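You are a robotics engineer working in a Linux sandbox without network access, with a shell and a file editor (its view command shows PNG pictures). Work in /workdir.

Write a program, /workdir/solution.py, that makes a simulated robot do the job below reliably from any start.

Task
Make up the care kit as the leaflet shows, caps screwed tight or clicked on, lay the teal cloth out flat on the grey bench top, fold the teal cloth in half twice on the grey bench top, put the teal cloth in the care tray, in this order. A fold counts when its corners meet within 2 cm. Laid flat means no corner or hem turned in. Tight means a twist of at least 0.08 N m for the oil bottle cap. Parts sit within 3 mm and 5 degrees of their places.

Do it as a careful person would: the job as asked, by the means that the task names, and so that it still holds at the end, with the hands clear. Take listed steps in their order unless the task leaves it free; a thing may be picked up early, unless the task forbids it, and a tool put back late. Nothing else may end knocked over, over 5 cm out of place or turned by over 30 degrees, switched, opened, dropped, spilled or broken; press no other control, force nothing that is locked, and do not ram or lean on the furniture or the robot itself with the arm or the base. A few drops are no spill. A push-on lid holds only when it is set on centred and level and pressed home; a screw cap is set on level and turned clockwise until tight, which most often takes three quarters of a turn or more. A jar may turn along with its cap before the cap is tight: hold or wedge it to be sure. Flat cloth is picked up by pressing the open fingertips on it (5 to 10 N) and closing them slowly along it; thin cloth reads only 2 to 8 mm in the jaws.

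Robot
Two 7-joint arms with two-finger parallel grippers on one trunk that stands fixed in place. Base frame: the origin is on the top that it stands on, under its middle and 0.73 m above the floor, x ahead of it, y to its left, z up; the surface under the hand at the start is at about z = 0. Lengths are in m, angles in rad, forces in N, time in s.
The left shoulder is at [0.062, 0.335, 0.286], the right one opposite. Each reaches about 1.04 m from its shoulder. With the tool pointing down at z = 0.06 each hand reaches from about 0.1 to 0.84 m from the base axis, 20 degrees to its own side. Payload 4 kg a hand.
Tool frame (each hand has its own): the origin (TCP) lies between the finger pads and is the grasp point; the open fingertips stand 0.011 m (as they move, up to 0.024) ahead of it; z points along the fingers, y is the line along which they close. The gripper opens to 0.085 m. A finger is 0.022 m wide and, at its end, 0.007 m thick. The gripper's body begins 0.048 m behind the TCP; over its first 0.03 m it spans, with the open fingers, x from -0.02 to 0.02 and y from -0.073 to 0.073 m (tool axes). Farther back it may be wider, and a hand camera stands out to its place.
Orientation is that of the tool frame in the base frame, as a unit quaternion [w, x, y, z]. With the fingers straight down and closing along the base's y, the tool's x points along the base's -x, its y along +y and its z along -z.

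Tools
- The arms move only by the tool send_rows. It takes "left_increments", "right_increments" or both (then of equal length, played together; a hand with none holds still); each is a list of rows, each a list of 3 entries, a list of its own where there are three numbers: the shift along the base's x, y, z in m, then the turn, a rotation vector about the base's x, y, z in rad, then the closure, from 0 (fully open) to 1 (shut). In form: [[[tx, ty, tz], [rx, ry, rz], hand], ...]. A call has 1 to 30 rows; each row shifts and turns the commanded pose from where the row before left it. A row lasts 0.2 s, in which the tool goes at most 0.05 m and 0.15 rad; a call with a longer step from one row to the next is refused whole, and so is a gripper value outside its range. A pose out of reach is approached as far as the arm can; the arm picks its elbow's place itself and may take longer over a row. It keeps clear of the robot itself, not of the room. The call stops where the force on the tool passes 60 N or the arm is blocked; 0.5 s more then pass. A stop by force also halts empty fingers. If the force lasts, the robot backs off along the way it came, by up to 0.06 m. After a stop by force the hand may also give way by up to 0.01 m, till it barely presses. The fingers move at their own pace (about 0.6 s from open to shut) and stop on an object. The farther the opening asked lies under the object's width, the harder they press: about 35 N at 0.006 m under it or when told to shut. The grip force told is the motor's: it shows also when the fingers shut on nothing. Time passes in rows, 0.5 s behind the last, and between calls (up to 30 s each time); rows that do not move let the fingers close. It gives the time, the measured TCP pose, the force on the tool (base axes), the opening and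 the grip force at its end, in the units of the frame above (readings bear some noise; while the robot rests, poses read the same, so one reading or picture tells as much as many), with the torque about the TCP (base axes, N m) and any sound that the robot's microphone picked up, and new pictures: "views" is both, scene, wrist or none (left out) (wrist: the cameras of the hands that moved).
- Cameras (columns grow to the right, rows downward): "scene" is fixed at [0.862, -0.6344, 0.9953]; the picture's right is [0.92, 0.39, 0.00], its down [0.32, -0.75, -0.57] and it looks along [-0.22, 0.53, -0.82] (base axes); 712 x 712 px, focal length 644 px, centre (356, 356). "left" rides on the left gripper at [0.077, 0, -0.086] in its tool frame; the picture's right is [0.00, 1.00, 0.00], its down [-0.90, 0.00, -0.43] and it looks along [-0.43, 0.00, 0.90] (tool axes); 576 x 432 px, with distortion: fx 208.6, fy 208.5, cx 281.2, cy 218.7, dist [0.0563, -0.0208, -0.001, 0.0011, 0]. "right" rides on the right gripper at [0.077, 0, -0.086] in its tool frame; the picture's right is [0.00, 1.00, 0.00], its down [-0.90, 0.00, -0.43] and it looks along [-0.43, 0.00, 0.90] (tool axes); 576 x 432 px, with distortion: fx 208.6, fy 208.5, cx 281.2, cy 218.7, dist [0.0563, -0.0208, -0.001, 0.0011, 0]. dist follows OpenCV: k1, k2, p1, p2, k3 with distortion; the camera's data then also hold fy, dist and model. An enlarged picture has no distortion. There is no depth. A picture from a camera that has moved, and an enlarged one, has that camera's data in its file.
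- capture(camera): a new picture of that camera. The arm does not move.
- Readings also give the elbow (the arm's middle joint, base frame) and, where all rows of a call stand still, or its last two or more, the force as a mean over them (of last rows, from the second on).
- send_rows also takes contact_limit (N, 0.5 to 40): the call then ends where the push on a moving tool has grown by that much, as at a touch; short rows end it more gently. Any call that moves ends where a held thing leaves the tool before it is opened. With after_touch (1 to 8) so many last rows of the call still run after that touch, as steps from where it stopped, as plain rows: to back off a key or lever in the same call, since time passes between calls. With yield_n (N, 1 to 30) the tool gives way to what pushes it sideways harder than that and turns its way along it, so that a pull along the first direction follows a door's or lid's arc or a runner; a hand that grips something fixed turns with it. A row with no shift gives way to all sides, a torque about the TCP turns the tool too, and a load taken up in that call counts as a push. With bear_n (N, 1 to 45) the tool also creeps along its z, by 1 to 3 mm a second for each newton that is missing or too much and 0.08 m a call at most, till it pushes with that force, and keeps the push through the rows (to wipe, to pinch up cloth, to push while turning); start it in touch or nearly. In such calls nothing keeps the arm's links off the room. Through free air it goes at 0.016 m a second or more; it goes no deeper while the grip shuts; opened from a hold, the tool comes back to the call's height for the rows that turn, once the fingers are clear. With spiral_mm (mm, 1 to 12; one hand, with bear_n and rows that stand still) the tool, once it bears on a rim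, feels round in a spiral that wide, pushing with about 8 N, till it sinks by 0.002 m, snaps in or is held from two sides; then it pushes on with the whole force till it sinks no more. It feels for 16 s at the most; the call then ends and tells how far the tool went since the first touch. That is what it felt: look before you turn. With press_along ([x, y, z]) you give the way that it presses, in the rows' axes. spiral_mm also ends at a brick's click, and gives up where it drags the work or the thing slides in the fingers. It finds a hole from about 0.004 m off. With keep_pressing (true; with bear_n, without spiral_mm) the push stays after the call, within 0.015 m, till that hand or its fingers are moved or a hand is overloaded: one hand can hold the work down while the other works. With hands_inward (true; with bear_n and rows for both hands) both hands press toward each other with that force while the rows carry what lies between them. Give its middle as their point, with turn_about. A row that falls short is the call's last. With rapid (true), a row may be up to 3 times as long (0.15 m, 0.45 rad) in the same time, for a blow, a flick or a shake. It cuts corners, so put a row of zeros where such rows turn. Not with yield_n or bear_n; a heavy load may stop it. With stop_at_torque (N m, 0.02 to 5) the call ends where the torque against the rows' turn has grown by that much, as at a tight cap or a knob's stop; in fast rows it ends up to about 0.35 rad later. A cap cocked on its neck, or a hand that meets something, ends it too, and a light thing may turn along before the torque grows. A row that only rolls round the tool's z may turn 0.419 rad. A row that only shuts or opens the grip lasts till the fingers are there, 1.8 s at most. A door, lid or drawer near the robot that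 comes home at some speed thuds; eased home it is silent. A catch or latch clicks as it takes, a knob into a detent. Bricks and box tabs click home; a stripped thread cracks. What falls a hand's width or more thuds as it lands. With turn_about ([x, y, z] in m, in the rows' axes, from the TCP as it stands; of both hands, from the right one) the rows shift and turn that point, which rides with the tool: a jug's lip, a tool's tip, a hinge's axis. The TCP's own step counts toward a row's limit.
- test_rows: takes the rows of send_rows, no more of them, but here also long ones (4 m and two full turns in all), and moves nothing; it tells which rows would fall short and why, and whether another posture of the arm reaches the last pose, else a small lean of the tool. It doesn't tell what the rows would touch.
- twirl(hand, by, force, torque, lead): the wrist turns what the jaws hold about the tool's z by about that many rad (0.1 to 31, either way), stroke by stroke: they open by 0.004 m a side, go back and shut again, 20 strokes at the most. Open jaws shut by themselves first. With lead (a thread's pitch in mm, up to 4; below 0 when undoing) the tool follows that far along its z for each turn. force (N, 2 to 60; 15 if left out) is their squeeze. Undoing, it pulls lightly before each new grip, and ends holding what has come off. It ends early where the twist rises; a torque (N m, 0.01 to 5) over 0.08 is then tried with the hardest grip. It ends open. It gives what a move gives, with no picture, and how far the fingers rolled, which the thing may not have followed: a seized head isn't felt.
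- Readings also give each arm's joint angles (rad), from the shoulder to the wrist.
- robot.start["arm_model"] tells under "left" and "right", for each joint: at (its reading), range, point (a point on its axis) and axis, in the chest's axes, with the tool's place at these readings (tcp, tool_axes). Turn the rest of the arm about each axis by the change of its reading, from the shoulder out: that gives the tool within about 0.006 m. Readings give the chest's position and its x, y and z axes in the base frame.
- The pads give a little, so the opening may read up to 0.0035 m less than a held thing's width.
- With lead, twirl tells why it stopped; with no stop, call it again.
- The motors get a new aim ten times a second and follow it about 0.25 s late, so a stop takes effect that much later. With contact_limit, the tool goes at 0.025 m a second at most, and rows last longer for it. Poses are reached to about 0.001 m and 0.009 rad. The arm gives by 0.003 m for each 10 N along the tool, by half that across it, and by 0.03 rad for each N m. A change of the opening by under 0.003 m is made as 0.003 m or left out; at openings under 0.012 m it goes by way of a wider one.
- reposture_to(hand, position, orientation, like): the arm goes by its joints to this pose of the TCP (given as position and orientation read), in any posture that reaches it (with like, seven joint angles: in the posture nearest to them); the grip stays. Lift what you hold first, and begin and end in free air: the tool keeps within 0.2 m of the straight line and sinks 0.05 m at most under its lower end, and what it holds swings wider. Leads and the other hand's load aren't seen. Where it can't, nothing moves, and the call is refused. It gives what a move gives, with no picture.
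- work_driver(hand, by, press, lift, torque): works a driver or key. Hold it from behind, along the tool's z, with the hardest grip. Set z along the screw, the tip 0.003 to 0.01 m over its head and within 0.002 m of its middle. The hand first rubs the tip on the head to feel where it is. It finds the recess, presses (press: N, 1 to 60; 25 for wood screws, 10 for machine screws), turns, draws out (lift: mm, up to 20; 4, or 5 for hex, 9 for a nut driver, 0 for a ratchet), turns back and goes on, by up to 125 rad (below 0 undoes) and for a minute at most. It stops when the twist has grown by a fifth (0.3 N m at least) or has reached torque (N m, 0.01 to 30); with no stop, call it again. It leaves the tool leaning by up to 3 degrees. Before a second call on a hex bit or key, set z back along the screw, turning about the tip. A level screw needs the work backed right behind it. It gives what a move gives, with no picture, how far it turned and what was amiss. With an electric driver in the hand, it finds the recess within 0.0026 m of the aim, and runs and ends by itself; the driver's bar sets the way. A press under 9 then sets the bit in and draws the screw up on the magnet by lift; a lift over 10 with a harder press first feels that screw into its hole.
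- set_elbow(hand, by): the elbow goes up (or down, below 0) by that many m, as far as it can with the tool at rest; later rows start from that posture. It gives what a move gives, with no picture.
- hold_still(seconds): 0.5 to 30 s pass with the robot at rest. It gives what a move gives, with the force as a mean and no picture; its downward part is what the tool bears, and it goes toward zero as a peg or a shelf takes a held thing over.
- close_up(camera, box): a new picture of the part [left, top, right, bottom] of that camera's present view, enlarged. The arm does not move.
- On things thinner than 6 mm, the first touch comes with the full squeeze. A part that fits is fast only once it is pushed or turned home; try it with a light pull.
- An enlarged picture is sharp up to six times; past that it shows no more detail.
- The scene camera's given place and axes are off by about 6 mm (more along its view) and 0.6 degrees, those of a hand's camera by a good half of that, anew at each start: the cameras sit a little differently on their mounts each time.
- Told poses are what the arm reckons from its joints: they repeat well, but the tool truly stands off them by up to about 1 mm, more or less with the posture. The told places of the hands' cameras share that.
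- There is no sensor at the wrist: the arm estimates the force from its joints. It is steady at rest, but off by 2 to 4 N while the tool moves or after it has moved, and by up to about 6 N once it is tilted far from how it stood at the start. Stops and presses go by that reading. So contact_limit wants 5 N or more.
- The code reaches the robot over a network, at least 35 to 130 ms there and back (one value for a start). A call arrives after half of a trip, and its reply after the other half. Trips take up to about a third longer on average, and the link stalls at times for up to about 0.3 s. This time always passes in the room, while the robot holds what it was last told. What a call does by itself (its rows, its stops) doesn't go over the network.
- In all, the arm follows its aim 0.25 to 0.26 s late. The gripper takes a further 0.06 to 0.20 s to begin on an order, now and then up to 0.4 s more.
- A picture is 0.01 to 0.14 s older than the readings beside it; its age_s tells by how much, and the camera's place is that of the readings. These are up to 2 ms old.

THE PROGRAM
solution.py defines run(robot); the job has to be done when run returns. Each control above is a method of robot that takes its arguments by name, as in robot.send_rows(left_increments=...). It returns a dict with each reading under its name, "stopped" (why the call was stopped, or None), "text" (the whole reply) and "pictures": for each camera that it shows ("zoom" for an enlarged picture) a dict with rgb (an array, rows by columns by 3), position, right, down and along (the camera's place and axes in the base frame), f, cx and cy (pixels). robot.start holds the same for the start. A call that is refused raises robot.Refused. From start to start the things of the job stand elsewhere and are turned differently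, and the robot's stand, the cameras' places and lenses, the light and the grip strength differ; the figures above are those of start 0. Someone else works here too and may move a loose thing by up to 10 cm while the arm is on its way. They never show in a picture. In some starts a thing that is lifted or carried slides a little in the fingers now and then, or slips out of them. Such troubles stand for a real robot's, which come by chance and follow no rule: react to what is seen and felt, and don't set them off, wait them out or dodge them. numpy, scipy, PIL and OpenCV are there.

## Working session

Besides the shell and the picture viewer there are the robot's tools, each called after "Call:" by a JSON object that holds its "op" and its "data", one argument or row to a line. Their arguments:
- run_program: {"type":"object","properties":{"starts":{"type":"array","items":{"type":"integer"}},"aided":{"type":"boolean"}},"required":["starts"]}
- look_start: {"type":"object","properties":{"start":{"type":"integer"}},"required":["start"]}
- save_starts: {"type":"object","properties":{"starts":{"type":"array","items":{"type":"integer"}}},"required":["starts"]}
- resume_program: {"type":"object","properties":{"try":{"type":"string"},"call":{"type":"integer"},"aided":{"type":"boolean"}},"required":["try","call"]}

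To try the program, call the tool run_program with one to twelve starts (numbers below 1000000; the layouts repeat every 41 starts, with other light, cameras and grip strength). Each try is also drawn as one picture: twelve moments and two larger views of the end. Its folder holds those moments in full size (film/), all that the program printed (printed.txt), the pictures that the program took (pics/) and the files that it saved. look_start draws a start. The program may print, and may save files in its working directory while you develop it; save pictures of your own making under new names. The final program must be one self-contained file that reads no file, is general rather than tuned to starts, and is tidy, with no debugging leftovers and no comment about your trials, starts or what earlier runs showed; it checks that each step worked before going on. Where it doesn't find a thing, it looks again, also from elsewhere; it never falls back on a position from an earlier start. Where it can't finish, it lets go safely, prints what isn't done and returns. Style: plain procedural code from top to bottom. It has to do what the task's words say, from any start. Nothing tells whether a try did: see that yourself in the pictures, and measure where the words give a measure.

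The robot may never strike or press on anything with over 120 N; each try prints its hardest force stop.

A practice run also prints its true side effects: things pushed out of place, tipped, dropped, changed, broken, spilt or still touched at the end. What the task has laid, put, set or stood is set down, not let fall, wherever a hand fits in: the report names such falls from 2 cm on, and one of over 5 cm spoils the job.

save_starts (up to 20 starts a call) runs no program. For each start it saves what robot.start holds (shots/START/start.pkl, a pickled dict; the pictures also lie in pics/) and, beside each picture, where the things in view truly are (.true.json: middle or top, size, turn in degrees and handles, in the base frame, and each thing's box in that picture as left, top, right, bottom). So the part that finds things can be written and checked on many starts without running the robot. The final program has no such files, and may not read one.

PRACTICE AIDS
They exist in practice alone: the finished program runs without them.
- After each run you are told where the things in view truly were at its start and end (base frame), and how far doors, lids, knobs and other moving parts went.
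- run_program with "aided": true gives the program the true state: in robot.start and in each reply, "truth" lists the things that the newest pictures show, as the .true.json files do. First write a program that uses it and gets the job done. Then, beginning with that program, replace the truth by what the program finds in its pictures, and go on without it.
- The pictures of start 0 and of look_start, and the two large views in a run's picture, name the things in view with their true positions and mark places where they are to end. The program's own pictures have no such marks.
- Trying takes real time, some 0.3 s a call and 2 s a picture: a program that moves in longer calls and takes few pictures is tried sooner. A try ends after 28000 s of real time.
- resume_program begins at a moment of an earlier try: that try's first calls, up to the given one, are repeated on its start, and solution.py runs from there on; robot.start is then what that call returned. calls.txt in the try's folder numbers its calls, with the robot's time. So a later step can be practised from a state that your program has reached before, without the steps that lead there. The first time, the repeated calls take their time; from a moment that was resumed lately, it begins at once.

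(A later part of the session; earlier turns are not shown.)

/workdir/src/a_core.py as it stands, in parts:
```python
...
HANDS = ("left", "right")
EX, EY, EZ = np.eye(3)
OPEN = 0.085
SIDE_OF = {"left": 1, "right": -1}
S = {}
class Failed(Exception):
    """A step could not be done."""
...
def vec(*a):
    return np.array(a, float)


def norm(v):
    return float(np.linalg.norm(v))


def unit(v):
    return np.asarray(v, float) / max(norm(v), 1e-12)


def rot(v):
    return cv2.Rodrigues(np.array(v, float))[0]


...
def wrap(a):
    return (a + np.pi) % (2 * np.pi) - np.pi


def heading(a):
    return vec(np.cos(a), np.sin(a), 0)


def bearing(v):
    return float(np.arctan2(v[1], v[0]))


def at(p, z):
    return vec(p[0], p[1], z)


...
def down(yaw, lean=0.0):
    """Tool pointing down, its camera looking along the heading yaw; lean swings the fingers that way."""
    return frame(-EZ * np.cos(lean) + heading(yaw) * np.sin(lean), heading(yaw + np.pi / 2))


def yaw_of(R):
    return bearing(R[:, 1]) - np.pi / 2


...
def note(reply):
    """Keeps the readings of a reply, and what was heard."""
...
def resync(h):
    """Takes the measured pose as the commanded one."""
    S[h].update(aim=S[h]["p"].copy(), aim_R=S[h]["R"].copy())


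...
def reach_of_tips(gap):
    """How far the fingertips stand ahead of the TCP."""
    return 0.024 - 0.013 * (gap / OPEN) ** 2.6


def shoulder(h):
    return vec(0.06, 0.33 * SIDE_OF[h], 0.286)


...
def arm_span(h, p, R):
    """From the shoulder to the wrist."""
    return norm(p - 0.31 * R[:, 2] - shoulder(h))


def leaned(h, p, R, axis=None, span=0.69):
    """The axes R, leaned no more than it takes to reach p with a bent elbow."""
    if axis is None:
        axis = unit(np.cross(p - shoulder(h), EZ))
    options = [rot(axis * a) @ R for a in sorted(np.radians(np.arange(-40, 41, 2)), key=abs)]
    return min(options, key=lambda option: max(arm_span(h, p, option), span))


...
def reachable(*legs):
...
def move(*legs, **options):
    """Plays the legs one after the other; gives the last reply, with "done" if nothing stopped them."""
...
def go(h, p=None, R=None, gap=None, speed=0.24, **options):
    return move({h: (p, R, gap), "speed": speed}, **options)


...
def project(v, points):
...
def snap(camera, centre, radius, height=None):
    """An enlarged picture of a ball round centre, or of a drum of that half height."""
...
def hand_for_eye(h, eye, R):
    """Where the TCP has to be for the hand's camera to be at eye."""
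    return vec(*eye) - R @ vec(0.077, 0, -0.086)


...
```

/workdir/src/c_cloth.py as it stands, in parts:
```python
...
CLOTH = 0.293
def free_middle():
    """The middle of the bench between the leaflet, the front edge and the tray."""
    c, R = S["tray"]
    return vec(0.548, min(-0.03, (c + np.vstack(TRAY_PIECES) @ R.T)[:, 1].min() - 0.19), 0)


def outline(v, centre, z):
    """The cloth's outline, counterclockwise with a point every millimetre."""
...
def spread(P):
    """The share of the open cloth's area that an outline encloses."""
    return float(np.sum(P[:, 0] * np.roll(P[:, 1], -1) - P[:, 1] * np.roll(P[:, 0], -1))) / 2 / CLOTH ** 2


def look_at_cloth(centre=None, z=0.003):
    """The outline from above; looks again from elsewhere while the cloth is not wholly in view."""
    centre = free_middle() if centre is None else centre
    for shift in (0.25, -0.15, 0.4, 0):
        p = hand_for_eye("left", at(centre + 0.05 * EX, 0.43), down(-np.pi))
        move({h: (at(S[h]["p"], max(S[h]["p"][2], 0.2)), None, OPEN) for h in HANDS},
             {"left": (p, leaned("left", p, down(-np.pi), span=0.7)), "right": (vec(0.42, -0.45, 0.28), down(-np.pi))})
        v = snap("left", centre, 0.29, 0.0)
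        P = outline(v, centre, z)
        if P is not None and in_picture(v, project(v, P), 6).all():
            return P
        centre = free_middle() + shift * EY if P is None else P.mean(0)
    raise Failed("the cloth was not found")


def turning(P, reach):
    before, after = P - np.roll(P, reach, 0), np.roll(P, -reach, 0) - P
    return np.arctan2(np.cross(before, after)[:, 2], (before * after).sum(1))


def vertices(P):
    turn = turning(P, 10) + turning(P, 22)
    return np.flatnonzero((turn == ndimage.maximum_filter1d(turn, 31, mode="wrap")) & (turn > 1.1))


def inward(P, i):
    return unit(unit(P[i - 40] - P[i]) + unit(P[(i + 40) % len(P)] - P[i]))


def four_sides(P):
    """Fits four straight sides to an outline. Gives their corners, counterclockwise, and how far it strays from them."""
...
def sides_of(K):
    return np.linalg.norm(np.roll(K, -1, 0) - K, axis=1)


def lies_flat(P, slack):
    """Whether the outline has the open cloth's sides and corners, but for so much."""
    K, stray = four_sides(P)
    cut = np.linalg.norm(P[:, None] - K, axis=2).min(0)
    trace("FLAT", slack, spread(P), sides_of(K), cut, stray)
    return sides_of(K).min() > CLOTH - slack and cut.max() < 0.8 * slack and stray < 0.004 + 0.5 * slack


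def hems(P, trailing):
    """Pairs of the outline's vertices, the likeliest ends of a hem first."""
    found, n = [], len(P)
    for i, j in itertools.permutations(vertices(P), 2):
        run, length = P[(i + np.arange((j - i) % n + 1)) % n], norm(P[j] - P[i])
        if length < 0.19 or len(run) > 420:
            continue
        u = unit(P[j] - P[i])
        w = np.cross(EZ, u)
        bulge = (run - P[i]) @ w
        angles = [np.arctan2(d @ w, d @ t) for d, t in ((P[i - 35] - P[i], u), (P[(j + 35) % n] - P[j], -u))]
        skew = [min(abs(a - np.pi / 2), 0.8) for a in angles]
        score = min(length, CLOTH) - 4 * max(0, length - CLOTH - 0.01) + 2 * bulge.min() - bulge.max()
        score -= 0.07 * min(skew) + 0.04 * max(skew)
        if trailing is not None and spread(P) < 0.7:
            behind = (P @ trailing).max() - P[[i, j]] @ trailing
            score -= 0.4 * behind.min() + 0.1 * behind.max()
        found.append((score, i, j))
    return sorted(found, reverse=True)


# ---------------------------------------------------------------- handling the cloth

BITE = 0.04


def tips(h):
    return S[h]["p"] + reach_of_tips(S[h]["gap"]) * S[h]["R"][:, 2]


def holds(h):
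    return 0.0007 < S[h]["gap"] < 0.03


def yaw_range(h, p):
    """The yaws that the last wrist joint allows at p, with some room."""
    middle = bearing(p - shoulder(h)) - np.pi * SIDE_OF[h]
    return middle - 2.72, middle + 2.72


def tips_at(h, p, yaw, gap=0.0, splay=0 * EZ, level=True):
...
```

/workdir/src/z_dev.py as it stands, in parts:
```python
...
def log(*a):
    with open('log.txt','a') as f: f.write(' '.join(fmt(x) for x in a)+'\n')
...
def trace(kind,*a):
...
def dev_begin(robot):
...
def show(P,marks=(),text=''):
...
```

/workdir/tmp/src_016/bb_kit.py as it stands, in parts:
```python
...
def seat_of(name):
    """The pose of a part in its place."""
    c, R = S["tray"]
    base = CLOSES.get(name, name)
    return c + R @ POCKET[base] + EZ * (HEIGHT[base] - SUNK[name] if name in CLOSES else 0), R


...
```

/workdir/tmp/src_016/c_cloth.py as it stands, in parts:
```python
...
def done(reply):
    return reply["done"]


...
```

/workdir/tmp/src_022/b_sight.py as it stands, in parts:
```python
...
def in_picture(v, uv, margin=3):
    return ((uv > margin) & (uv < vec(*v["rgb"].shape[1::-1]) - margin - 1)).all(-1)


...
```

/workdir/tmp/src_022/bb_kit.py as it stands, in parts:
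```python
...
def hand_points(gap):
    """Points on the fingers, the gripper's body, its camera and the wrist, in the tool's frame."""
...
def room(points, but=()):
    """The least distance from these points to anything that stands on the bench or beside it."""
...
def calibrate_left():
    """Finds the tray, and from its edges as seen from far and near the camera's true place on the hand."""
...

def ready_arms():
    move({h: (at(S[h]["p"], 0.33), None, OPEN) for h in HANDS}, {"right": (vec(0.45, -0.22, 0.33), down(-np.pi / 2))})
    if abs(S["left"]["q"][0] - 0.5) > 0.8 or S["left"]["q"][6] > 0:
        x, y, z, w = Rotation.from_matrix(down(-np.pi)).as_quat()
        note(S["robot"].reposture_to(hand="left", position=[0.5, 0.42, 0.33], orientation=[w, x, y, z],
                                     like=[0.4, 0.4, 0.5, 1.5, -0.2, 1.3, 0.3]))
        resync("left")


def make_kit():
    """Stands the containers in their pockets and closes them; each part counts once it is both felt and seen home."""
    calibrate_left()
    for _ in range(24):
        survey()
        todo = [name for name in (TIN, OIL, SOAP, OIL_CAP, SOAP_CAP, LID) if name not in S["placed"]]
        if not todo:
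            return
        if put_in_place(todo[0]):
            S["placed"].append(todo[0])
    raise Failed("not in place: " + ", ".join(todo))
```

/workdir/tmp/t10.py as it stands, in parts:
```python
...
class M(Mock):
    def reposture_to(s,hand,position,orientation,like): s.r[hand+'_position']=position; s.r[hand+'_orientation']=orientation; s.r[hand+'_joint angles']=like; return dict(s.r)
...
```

```bash
cd /workdir && python3 - <<'E'
p='src/c_cloth.py'; s=open(p).read()
head=s[:s.index('def look_at_cloth')]
mid=s[s.index('def turning'):s.index('def hems(')]
new=head+'''def part_hands():
    """Takes each hand to its own side, one at a time; by the joints where the straight way is barred."""
    for h in ("right", "left", "right"):
        if not done(go(h, vec(0.45, 0.45 * SIDE_OF[h], 0.33), down(-np.pi))):
            by_joints(h)


def look_at_cloth(centre=None, z=0.003):
    """The outline from above; looks again from elsewhere while the cloth is not wholly in view."""
    centre = free_middle() if centre is None else centre
    for shift in (0.25, -0.15, 0.4, 0):
        p = hand_for_eye("left", at(centre + 0.05 * EX, 0.43), down(-np.pi))
        legs = ({h: (at(S[h]["p"], max(S[h]["p"][2], 0.2)), None, OPEN) for h in HANDS},
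                {"left": (p, leaned("left", p, down(-np.pi), span=0.7)), "right": (vec(0.42, -0.45, 0.28), down(-np.pi))})
        if not done(move(*legs)):
            part_hands()
            move(legs[1])
        v = snap("left", centre, 0.29, 0.0)
        P = outline(v, centre, z)
        if P is not None and in_picture(v, project(v, P), 6).all():
            return P
        centre = free_middle() + shift * EY if P is None else P.mean(0)
    raise Failed("the cloth was not found")


'''+mid+'''def hems(P, trailing):
    """Pairs of the outline's vertices, the likeliest ends of a hem first: sharp, square, a hem apart and trailing."""
    found, corners = [], vertices(P)
    sharp, skew = np.minimum(turning(P, 8), 1.4), abs(turning(P, 20) - 1.5)
    behind = ((P @ trailing).max() - P @ trailing) / np.ptp(P @ trailing)
    for i, j in itertools.permutations(corners, 2):
        run = (i + np.arange((j - i) % len(P) + 1)) % len(P)
        if 0.13 < norm(P[j] - P[i]) < CLOTH + 0.015 and len(run) < 420:
            bulge = np.ptp(P[run] @ np.cross(EZ, unit(P[j] - P[i])))
            passed = sum(max(0, sharp[k] - 0.8) for k in corners if k in run[1:-1])
            score = 1.9 * sharp[[i, j]].min() - 0.8 * skew[[i, j]].sum() - 1.4 * behind[[i, j]].min() - 17 * bulge
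            found.append((score - 0.01 * abs(len(run) - 1000 * CLOTH) - 0.4 * passed, i, j))
    return [(i, j) for score, i, j in sorted(found, reverse=True) if score > -1.5]


def well_on(P, p, step, closing, bite):
    """Steps on from p till both fingertips stand on the cloth; gives that place and the line to close along."""
    contour = (1000 * P[:, :2]).astype(np.float32)

    def depth(q):
        fingers = [1000 * (q + side * closing * (bite / 2 + 0.0035))[:2] for side in (-1, 1)]
        return min(7, *(cv2.pointPolygonTest(contour, tuple(finger), True) for finger in fingers))
    return max((p + t * step for t in np.arange(0, 0.055, 0.001)), key=depth), closing


# ---------------------------------------------------------------- handling the cloth

HOLD = 0.002


def tips(h):
    return S[h]["p"] + reach_of_tips(S[h]["gap"]) * S[h]["R"][:, 2]


def holds(h):
    return S[h]["squeeze"] > 1.5 and S[h]["gap"] < 0.02


def yaw_range(h, p):
    """The yaws that the last wrist joint allows at p, with some room."""
    middle = bearing(p - shoulder(h)) - np.pi * SIDE_OF[h]
    return middle - 2.72, middle + 2.72


def tips_at(h, p, yaw, gap=HOLD, splay=0 * EZ, level=True):
    """The pose with the fingertips' lowest edge at p; level keeps both fingers at one height."""
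    R = down(np.clip(yaw, *yaw_range(h, p)))
    R = leaned(h, p + 0.02 * EZ, rot(R[:, 1] * (splay @ R[:, 1])) @ R, R[:, 1] if level else None, 0.675)
    return p + EZ * 0.011 * abs(R[2, 0]) - reach_of_tips(gap) * R[:, 2], R, gap


def easy_yaw(h, p, closing, turn=0.0, later=None, outward=0 * EZ):
    """Of the two yaws that close the fingers along a line, the one that suits the wrist now and after a turn."""
    def cost(yaw):
        over = [abs(a - np.clip(a, *yaw_range(h, q))) for a, q in ((yaw, p), (yaw + turn, p if later is None else later))]
        return 2 * over[0] + over[1] + heading(yaw) @ outward
    return min(bearing(closing) + np.pi * np.arange(-3.5, 4), key=cost)


def fits(poses):
    """Whether hands in these poses are over the bench, in reach and clear of the things and of each other."""
    points = [p + 0.005 * EZ + hand_points(gap) @ R.T for p, R, gap in poses.values()]
    if len(points) == 2 and np.linalg.norm(points[0][:, None] - points[1], axis=2).min() < 0.02:
        return False
    if max(hand[:12, 0].max() for hand in points) > 0.74:
        return False
    return room(np.vstack(points), ["bench"]) > 0.006 and all(arm_span(h, p, R) < 0.695 for h, (p, R, _) in poses.items())


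def arms_apart(poses):
    """How far, seen from above, either wrist keeps from the other arm."""
    wrists = {h: p - 0.31 * R[:, 2] for h, (p, R, _) in poses.items()}
    return min(np.linalg.norm((np.linspace(shoulder(h), wrists[h], 40) - wrists[other])[:, :2], axis=1).min()
               for h, other in (HANDS, HANDS[::-1]))


def way_onto(poses):
    """Legs that turn the hands while they are high and well apart, and then set them down."""
    return [{h: (p + vec(0, 0.08 * SIDE_OF[h], 0.17), R, gap) for h, (p, R, gap) in poses.items()},
            {h: (p + 0.07 * EZ, R, gap) for h, (p, R, gap) in poses.items()}, poses]


def lift_off(hands):
    move({h: (S[h]["p"] + 0.08 * EZ,) for h in hands}, {h: (S[h]["p"] + vec(0, 0.05 * SIDE_OF[h], 0.19),) for h in hands})


def unpinch(shifts, gap):
    """Opens the fingers while they press and shift, so that they smooth the pleats out, and lifts off."""
    move({**{h: () for h in shifts}, "rows": 2},
         {**{h: (S[h]["p"] + shift, None, gap) for h, shift in shifts.items()}, "rows": round(gap / 0.011), "ease": True}, bear_n=5)
    lift_off(shifts)


def pinch(poses, force=7):
    """Presses the open fingers on the cloth, shuts them by steps and tries a small lift; lets go unless each hand holds."""
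    if not done(move(*way_onto(poses))):
        return False
    bite = max(gap for _, _, gap in poses.values())
    still = {h: () for h in poses}
    move({**still, "rows": 3}, {**{h: (None, None, 0.016) for h in poses}, "rows": round(bite / 0.012 - 1.3), "ease": True},
         {**{h: (None, None, HOLD) for h in poses}, "rows": 3}, bear_n=force)
    for _ in range(2):
        if any(S[h]["gap"] > 0.0045 and S[h]["squeeze"] < 15 for h in poses):
            move({**still, "rows": 3}, bear_n=force)
    pressed = {h: (S[h]["p"] + 0.002 * EZ,) for h in poses}
    move({h: (S[h]["p"] + 0.014 * EZ,) for h in poses}, {"rows": 1})
    trace("GAPS", [S[h]["gap"] for h in poses], [S[h]["squeeze"] for h in poses], bite, force)
    if all(map(holds, poses)):
        return True
    move(pressed)
    unpinch({h: 0 * EZ for h in poses}, bite)
    return False


def abreast(stroke, middle, share=1.0, speed=0.18, slack=0.0):
    """A leg that brings the two pinches either side of middle, with a share of the stroke's turn made."""
    leg, turn = {"speed": speed}, share * stroke["turn"]
    for h, side in SIDE_OF.items():
        out = side * heading(stroke["line"] + turn)
        leg[h] = tips_at(h, middle + out * (stroke["span"] - slack) / 2, stroke["yaws"][h] + turn, HOLD,
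                         np.cross(EZ, out) * stroke["splay"], share == 0 or middle[2] < 0.03 and stroke["level"])
    return leg


def plan_stroke(holds_on, goals, bite, level=False, z=0.003):
    """Plans to pinch the cloth with both hands and lay it down elsewhere, the pinched edge leading.

    holds_on: choices of two grips, each a point and the line to close along, and of the side that is to lead.
    goals: choices of the way to lay it and where the pinches are to end.
    """
    strokes = []
    for (grips, outer), order, (way, end) in itertools.product(holds_on, (1, -1), goals):
        ends, closings = zip(*grips[::order])
        line, span = np.pi / 2 + wrap(bearing(ends[0] - ends[1]) - np.pi / 2), norm(ends[0] - ends[1])
        outer = heading(line + np.pi / 2) * np.sign(outer @ heading(line + np.pi / 2))
        turn = wrap(bearing(way) - bearing(outer))
        if max(abs(line - np.pi / 2), abs(line + turn - np.pi / 2)) > 2.05:
            continue
        stroke = dict(line=line, turn=turn, span=span, way=way, end=end, start=(ends[0] + ends[1]) / 2, level=level, bite=bite,
                      splay=0.09 * (span < 0.17), yaws={}, poses={}, closings=dict(zip(HANDS, closings)))
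        for h, p, closing in zip(HANDS, ends, closings):
            out = SIDE_OF[h] * heading(line)
            yaw = easy_yaw(h, p, closing, turn, end + rot(EZ * turn) @ out * span / 2, out * (4 if stroke["splay"] else 0.1))
            stroke["yaws"][h] = yaw
            stroke["poses"][h] = tips_at(h, p + z * EZ, yaw, bite, np.cross(EZ, out) * stroke["splay"])
        lean = max(np.arccos(-R[2, 2]) for _, R, _ in stroke["poses"].values())
        apart = arms_apart(stroke["poses"])
        if lean < 0.45 and apart > 0.095 and fits(stroke["poses"]):
            strokes.append((abs(turn) + 4 * lean + 0.5 * abs(line + turn - np.pi / 2) + 20 * max(0, 0.15 - apart), stroke))
    for cost, stroke in sorted(strokes, key=lambda s: s[0]):
        if reachable(*way_onto(stroke["poses"]), abreast(stroke, at(stroke["start"], 0.15), 0), abreast(stroke, stroke["end"] + 0.05 * EZ)):
            trace("STROKE", cost, np.degrees([stroke["line"], stroke["turn"], *stroke["yaws"].values()]).round(), stroke["span"], stroke["way"])
            return stroke
    trace("NOSTROKE", len(strokes))
    return None


def pull_taut(stroke, limit):
    """Draws the hands slowly apart, up to a span or till the cloth is taut, and leaves it just so."""
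    for _ in range(4):
        span = norm(tips("left") - tips("right"))
        if span > limit - 0.004 or not all(map(holds, HANDS)):
            break
        before = S["right"]["force"][1] - S["left"]["force"][1]
        rows = int((limit - span) / 0.004) + 1
        move({**{h: (S[h]["p"] + side * EY * (limit - span) / 2,) for h, side in SIDE_OF.items()}, "rows": rows}, contact_limit=3.5)
        if S["right"]["force"][1] - S["left"]["force"][1] > max(before + 2, 3):
            span = norm(tips("left") - tips("right")) - 0.008
            break
    trace("SPAN", stroke["span"], limit, span, S["left"]["force"], S["right"]["force"])
    stroke["span"] = span


def put_down(stroke, back):
    """Ends a stroke that went wrong, where it began or where it was to end, with both hands empty."""
    trace("PUTDOWN", back)
    high = max(tips(h)[2] for h in HANDS)
    legs = [abreast(stroke, at(stroke["start"], z), 0) for z in (high, 0.012)]
    for _ in range(3):
        if done(move(*legs if back or high < 0.17 and norm(tips("left") + tips("right") - 2 * at(stroke["start"], high)) < 0.03
                     else [abreast(stroke, stroke["end"] + 0.012 * EZ)])):
            break
    move({**{h: (None, None, stroke["bite"]) for h in HANDS}})
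    lift_off(HANDS)


def lift_and_lay(stroke, length, limit=0.0, run_up=0.056, over=0.0, slack=0.0):
    """Lifts and lays what is pinched, with so much cloth hanging under the fingers; tells whether both still hold."""
    start, way, end = stroke["start"], stroke["way"], stroke["end"]
    top = max(over, end[2]) + length + 0.026
    midway = at(end - way * (length + run_up) * 0.55, top)
    legs = [abreast(stroke, at(start, z), 0, 0.15) for z in (0.03, min(top, 0.15))]
    legs += [abreast(stroke, at(start + t * (midway - start), top), t) for t in (0.33, 0.67, 1)]
    if done(move(*legs)) and all(map(holds, HANDS)):
        if limit > stroke["span"]:
            pull_taut(stroke, limit)
        first = end - way * (length + run_up) + EZ * (length + 0.026)
        if done(move(abreast(stroke, first, speed=0.12), {"rows": 4})) and all(map(holds, HANDS)):
            snap("scene", at(first, length / 2), length / 2 + 0.1)
            path = ((length - 0.03 + run_up / 2, length - 0.029, 0.24, 0), (0.045 + run_up / 7, 0.042, 0.18, 0),
                    (0.013, 0.012, 0.14, 0), (0, 0, 0.05, slack))
            if done(move(*[abreast(stroke, end - back * way + z * EZ, 1, speed, give) for back, z, speed, give in path])):
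                return True
    put_down(stroke, over > 0)
    return False


def ease_off(way, bite):
    """Opens the fingers from a fold, tips its ridge forward and lifts off."""
    move({h: (None, None, 0.6 * bite) for h in HANDS},
         {**{h: (S[h]["p"] + (0.8 * bite - 0.008) * way + 0.004 * EZ,) for h in HANDS}, "speed": 0.05})
    lift_off(HANDS)


# ---------------------------------------------------------------- opening, folding and stowing the cloth

def smooth_out(P):
    """Presses on opposite corners and draws them apart, as long as a diagonal is short."""
    for _ in range(3):
        K = four_sides(P)[0]
        pairs = [sorted(K[[k, k + 2]], key=lambda p: -p[1]) for k in (0, 1)]
        outs = [unit(a - b) for a, b in pairs]
        out = min(outs, key=lambda d: np.ptp(P @ d))
        short = CLOTH * 2 ** 0.5 - np.ptp(P @ out)
        if short < 0.009 or not lies_flat(P, 0.036):
            break
        ends = {h: P[np.argmax(P @ out * side)] for h, side in SIDE_OF.items()}
        poses = {h: tips_at(h, p - 0.02 * SIDE_OF[h] * out + 0.003 * EZ, easy_yaw(h, p, out), 0.0) for h, p in ends.items()}
        trace("SMOOTH", short)
        if not fits(poses) or not reachable(*way_onto(poses)) or not done(move(*way_onto(poses))):
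            break
        move({"left": (), "right": (), "rows": 2},
             {**{h: (S[h]["p"] + side * out * (min(short, 0.03) / 2 + 0.003),) for h, side in SIDE_OF.items()}, "speed": 0.025}, bear_n=5)
        lift_off(HANDS)
        P = look_at_cloth()
        show(P, [], "smoothed")
    return P


def by_one_hand(P, attempt):
    """Hangs the cloth from one of the points that stick out farthest and draws it out; gives the way that it trails."""
    points = sorted(vertices(P), key=lambda k: -norm(P[k] - P.mean(0)) + 0.3 * P[k, 1] + 0.03 * np.sin(attempt * k))
    for k, h in itertools.product([*points, *range(0, len(P), 50)], HANDS[::-1]):
        p, closing = well_on(P, P[k], inward(P, k), inward(P, k), 0.052)
        poses = {h: tips_at(h, p + 0.003 * EZ, easy_yaw(h, p, closing), 0.052)}
        if fits(poses):
            break
    else:
        raise Failed("there is no way to take the cloth")
    show(P, [p], "one")
    if h == "right":
        go("left", vec(0.45, 0.47, 0.3))
    if pinch(poses):
        middle, yaw = free_middle() - 0.02 * EX, yaw_of(S[h]["R"])
        yaw = easy_yaw(h, p, S[h]["R"][:, 1], outward=-9 * heading(yaw))
        first, last = (0.17, -0.24) if h == "right" else (-0.2, 0.12)
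        move({h: (at(S[h]["p"], 0.25),), "speed": 0.18},
             {h: tips_at(h, middle + vec(0, first, 0.38), yaw, level=False), "speed": 0.18},
             {h: tips_at(h, middle + vec(0, last, 0.015), yaw, level=False), "speed": 0.18})
        go(h, gap=0.04)
        lift_off([h])
    return -SIDE_OF[h] * EY


def by_the_ends(P, trailing):
    """Grips on the far ends of a heap. One keeps well beside the corner there, so that the two flaps hang unequal."""
    few = np.arange(0, len(P), 4)
    far = np.linalg.norm(P[few, None] - P[few], axis=2)
    i, j = sorted(few[list(np.unravel_index(np.argmax(far), far.shape))], key=lambda k: P[k] @ trailing)
    tip = np.argmax(turning(P, 8) * (np.linalg.norm(P - P[j], axis=1) < 0.08))
    beside = np.argmax(np.linalg.norm(P - P[i], axis=1) * (np.linalg.norm(P - P[tip], axis=1) > 0.07))
    head = well_on(P, P[i], inward(P, i), -inward(P, i), 0.052)
    for k in (beside, j) if turning(P, 8)[tip] > 0.95 else (j,):
        along = unit(P[(k + 20) % len(P)] - P[k - 20])
        into = np.cross(EZ, along)
        for closing in (along, -into) if turning(P, 20)[k] < 0.8 else (-into, along):
            grips = [head, well_on(P, P[k] + 0.015 * into, into, closing, 0.052)]
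            yield [(grips, side * np.cross(P[k] - P[i], EZ)) for side in (1, -1)]


def by_a_hem(P, trailing, bite, skip):
    """Grips on the ends of the likeliest hems, closing along the hem or, where the hands need the room, across it."""
    pairs = hems(P, trailing)[:4]
    for i, j in pairs[skip % max(len(pairs), 1):] + pairs[:skip % max(len(pairs), 1)]:
        u = unit(P[j] - P[i])
        w = np.cross(EZ, u)
        ends = [(well_on(P, P[k] + 0.015 * w, d, -d, bite), well_on(P, P[k] + 0.015 * d, w, -w, bite)) for k, d in ((i, u), (j, -u))]
        for grips in itertools.product(*ends):
            yield [(grips, -w)]


def open_cloth():
    """Lifts and lays the cloth by its likeliest hem till it lies flat; gives its outline then."""
    middle, trailing, heaped, best, stale, misses = free_middle(), EY, True, 0.0, 0, 0
    for attempt in range(S.get("tries", 24)):
        P = look_at_cloth()
        if lies_flat(P, 0.036):
            show(P, [], "near")
            P = smooth_out(P)
            if lies_flat(P, 0.008 + 0.0015 * min(stale, 4)):
                return P
        area = spread(P)
        if not misses:
            best, stale = (area, 0) if area > best + 0.06 else (best, stale + 1)
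        heaped = heaped and area < 0.45 or area < 0.25
        bite = 0.052 if heaped else 0.04 + 0.006 * min(misses, 2)
        choices = by_the_ends(P, trailing) if heaped else by_a_hem(P, trailing, bite, misses // 2 + stale // 2)
        goals = [(way, middle + (0.133 - 0.035 * heaped) * way - 0.04 * heaped * EY + 0.004 * EZ) for way in (EX, -EX)]
        strokes = (plan_stroke(choice, goals, bite, True) for choice in choices)
        stroke = None if stale > 1 and area < 0.68 or misses > 3 else next(filter(None, strokes), None)
        if not stroke:
            trailing, heaped, best, stale, misses = by_one_hand(P, attempt), True, 0.0, 0, 0
            continue
        show(P, [p for p, _, _ in stroke["poses"].values()], "ends" if heaped else "hem")
        if not pinch(stroke["poses"]):
            misses += 1
            continue
        along = sum(abs(d @ heading(stroke["line"])) for d in stroke["closings"].values())
        limit = CLOTH - 0.03 - along * (bite - 0.005) if area > 0.7 else 0.3
        stroke["span"] = max(min(0.155, stroke["span"]), min(stroke["span"] - 0.3 * along * bite, limit))
        if lift_and_lay(stroke, 0.262, limit, slack=0.01):
            unpinch({h: rot(EZ * stroke["turn"]) @ d * (bite / 2 + 0.007) for h, d in stroke["closings"].items()}, bite)
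            trailing = -stroke["way"]
        heaped, misses = False, 0
    raise Failed("the cloth would not lie flat")


def fold(P, goals, bites, force):
    """Pinches an oblong at both ends of the line that halves its longer sides, and lays it down doubled."""
    for bite in bites:
        K = four_sides(P)[0]
        holds_on = []
        for k in (0, 1):
            if sides_of(K)[k] > 0.8 * CLOTH:
                a, b = (K[k] + K[k + 1]) / 2, (K[k + 2] + K[k - 1]) / 2
                along = np.cross(EZ, unit(a - b))
                holds_on += [([(a - 0.018 * unit(a - b), along), (b + 0.018 * unit(a - b), along)], side * along) for side in (1, -1)]
        stroke = plan_stroke(holds_on, goals, bite, z=0.005)
        if not stroke:
            return False
        show(P, [p for p, _, _ in stroke["poses"].values()], "fold %.3f" % bite)
        if pinch(stroke["poses"], force):
            if not lift_and_lay(stroke, (CLOTH - bite) / 2 + 0.002):
                return False
            ease_off(stroke["way"], bite)
            return True
        P = look_at_cloth()
    return False


def stow(P, outer, kind):
    """Pinches the folded cloth near its last fold and lays it into the tray's compartment."""
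    K = four_sides(P)[0]
    k = np.argmax((K + np.roll(K, 1, 0)) @ outer)
    along = unit(K[k] - K[k - 1])
    outer = np.cross(along, EZ)
    bite, depth = ((0.064, 0.048), (0.054, 0.043))[kind]
    grips = [(K[k] - 0.018 * along - depth * outer, outer), (K[k - 1] + 0.018 * along - depth * outer, outer)]
    c, R = S["tray"]
    length = CLOTH / 2 - depth - bite / 2 + 0.002
    stroke = plan_stroke([(grips, outer)], [(-R[:, 1], c + R @ vec(0, 0.043 - length, 0.017))], bite, z=0.009)
    if not stroke:
        return False
    show(P, [p for p, _ in grips], "stow %d" % kind)
    if not pinch(stroke["poses"], 10) or not lift_and_lay(stroke, length + 0.005, run_up=0.024, over=0.04 + 0.085 * (R[1, 1] < -0.4)):
        return False
    snap("scene", at(stroke["end"], 0.02), 0.1)
    unpinch({h: stroke["way"] * 0.04 for h in HANDS}, 0.078)
    return True
'''
new=new.replace('''    return sides_of(K).min() > CLOTH - slack and cut.max() < 0.8 * slack and stray < 0.004 + 0.5 * slack''','''    return sides_of(K).min() > CLOTH - 0.004 - slack and cut.max() < 0.75 * slack and stray < 0.003 + 0.5 * slack''')
open(p,'w').write(new)
p='src/bb_kit.py'; s=open(p).read()
a=s.index('def ready_arms'); b=s.index('def make_kit')
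s=s[:a]+'''def by_joints(h):
    """Takes an arm by its joints to an easy posture on its own side."""
    x, y, z, w = Rotation.from_matrix(down(-np.pi)).as_quat()
    try:
        note(S["robot"].reposture_to(hand=h, position=[0.5, 0.42 * SIDE_OF[h], 0.33], orientation=[w, x, y, z],
                                     like=[0.4, 0.4, 0.5, 1.5, -0.2, 1.3, 0.3]))
    except S["robot"].Refused as refusal:
        trace("REFUSED", str(refusal))
    resync(h)


def ready_arms():
    move({h: (at(S[h]["p"], 0.33), None, OPEN) for h in HANDS}, {"right": (vec(0.45, -0.22, 0.33), down(-np.pi / 2))})
    if abs(S["left"]["q"][0] - 0.5) > 0.8 or S["left"]["q"][6] > 0:
        by_joints("left")


'''+s[b:]
open(p,'w').write(s)
E
cat > exp/c8.py <<'E'
def run(robot):
    dev_begin(robot); S['tries']=10
    try:
        ready_arms(); calibrate_left()
        S['things']={n:seat_of(n) for n in NAMES}
        m=free_middle()
        for round in range(1):
            P=open_cloth()
            if not fold(P,[(heading(a),m+0.03*EY+0.058*heading(a)+0.007*EZ) for a in (np.pi/2+0.1,-np.pi/2+0.1,np.pi/2-0.1,-np.pi/2-0.1)],(0.04,0.052),7): continue
            P=look_at_cloth(); log('SIDES',four_sides(P)[1],sides_of(four_sides(P)[0])); snap('left',P.mean(0),0.19,0.0)
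            way=EX*np.sign(-S['tray'][1][:,1]@vec(1,0.3,0))
            if not fold(P,[(way,m+0.03*EY+0.04*way+0.01*EZ)],((0.058,0.07,0.084)[S['sid']%3],0.084),10): continue
            P=look_at_cloth(); log('SIDES',four_sides(P)[1],sides_of(four_sides(P)[0])); snap('left',P.mean(0),0.12,0.0)
            if not stow(P,way,S['sid']%2): continue
            P=look_at_cloth(S['tray'][0]-0.035*S['tray'][1][:,1],0.01); show(P,[],'end'); snap('left',P.mean(0),0.12,0.0)
            return
        show(look_at_cloth(),[],'failed')
    except Failed as e:
        log('FAILED',e); print('FAILED',e); show(look_at_cloth(),[],'failed')
E
./build.sh exp/c8.py; cat mock.py
```

```text
1762 solution.py
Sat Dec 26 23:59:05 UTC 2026
import sys,os,pickle,glob,numpy as np,runpy
from scipy.spatial.transform import Rotation as Ro
from tools import *
class Mock:
    class Refused(Exception): pass
    def __init__(s,n,pics):
        s.start=start(n); s.r={k:v for k,v in s.start.items() if k not in('pictures','arm_model')}; s.pics=pics; s.k=0; s.r['text']='chest axes\n'
    def send_rows(s,left_increments=None,right_increments=None,**o):
        for h,rows in (('left',left_increments),('right',right_increments)):
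            if not rows: continue
            assert len(rows)<=30
            p=np.array(s.r[h+'_position']); w,x,y,z=s.r[h+'_orientation']; R=Ro.from_quat([x,y,z,w])
            for t,r,g in rows:
                assert np.linalg.norm(t)<=0.0501*(3 if o.get('rapid') else 1) and np.linalg.norm(r)<=0.1501*3,(t,r)
                p=p+t; R=Ro.from_rotvec(r)*R
            x,y,z,w=R.as_quat(); s.r[h+'_position']=p.tolist(); s.r[h+'_orientation']=[w,x,y,z]; s.r[h+'_finger_gap']=max(0.0019,0.085*(1-g))
        s.r['clock']+=1; s.r['stopped']=None
        return dict(s.r)
    def capture(s,camera): return dict(s.r)
    def test_rows(s,**o): return {'text':'every row is in reach','stopped':None}
    def close_up(s,camera,box):
        f=s.pics[s.k%len(s.pics)]; s.k+=camera!='scene'; v=pickle.load(open(f,'rb'))
        pic=dict(rgb=rd(f[:-3]+'png'),position=v['told_p'],right=v['told_R'][:,0],down=v['told_R'][:,1],along=v['told_R'][:,2],f=v['f'],cx=v['cx'],cy=v['cy'])
        return dict(s.r,pictures={'zoom':pic})
if __name__=='__main__':
    pics=[os.path.abspath(f) for f in sys.argv[1:]]
    os.makedirs('tmp/mock',exist_ok=True); os.system('rm -f tmp/mock/*'); os.chdir('tmp/mock')
    runpy.run_path('/workdir/solution.py')['run'](Mock(9,pics))
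```

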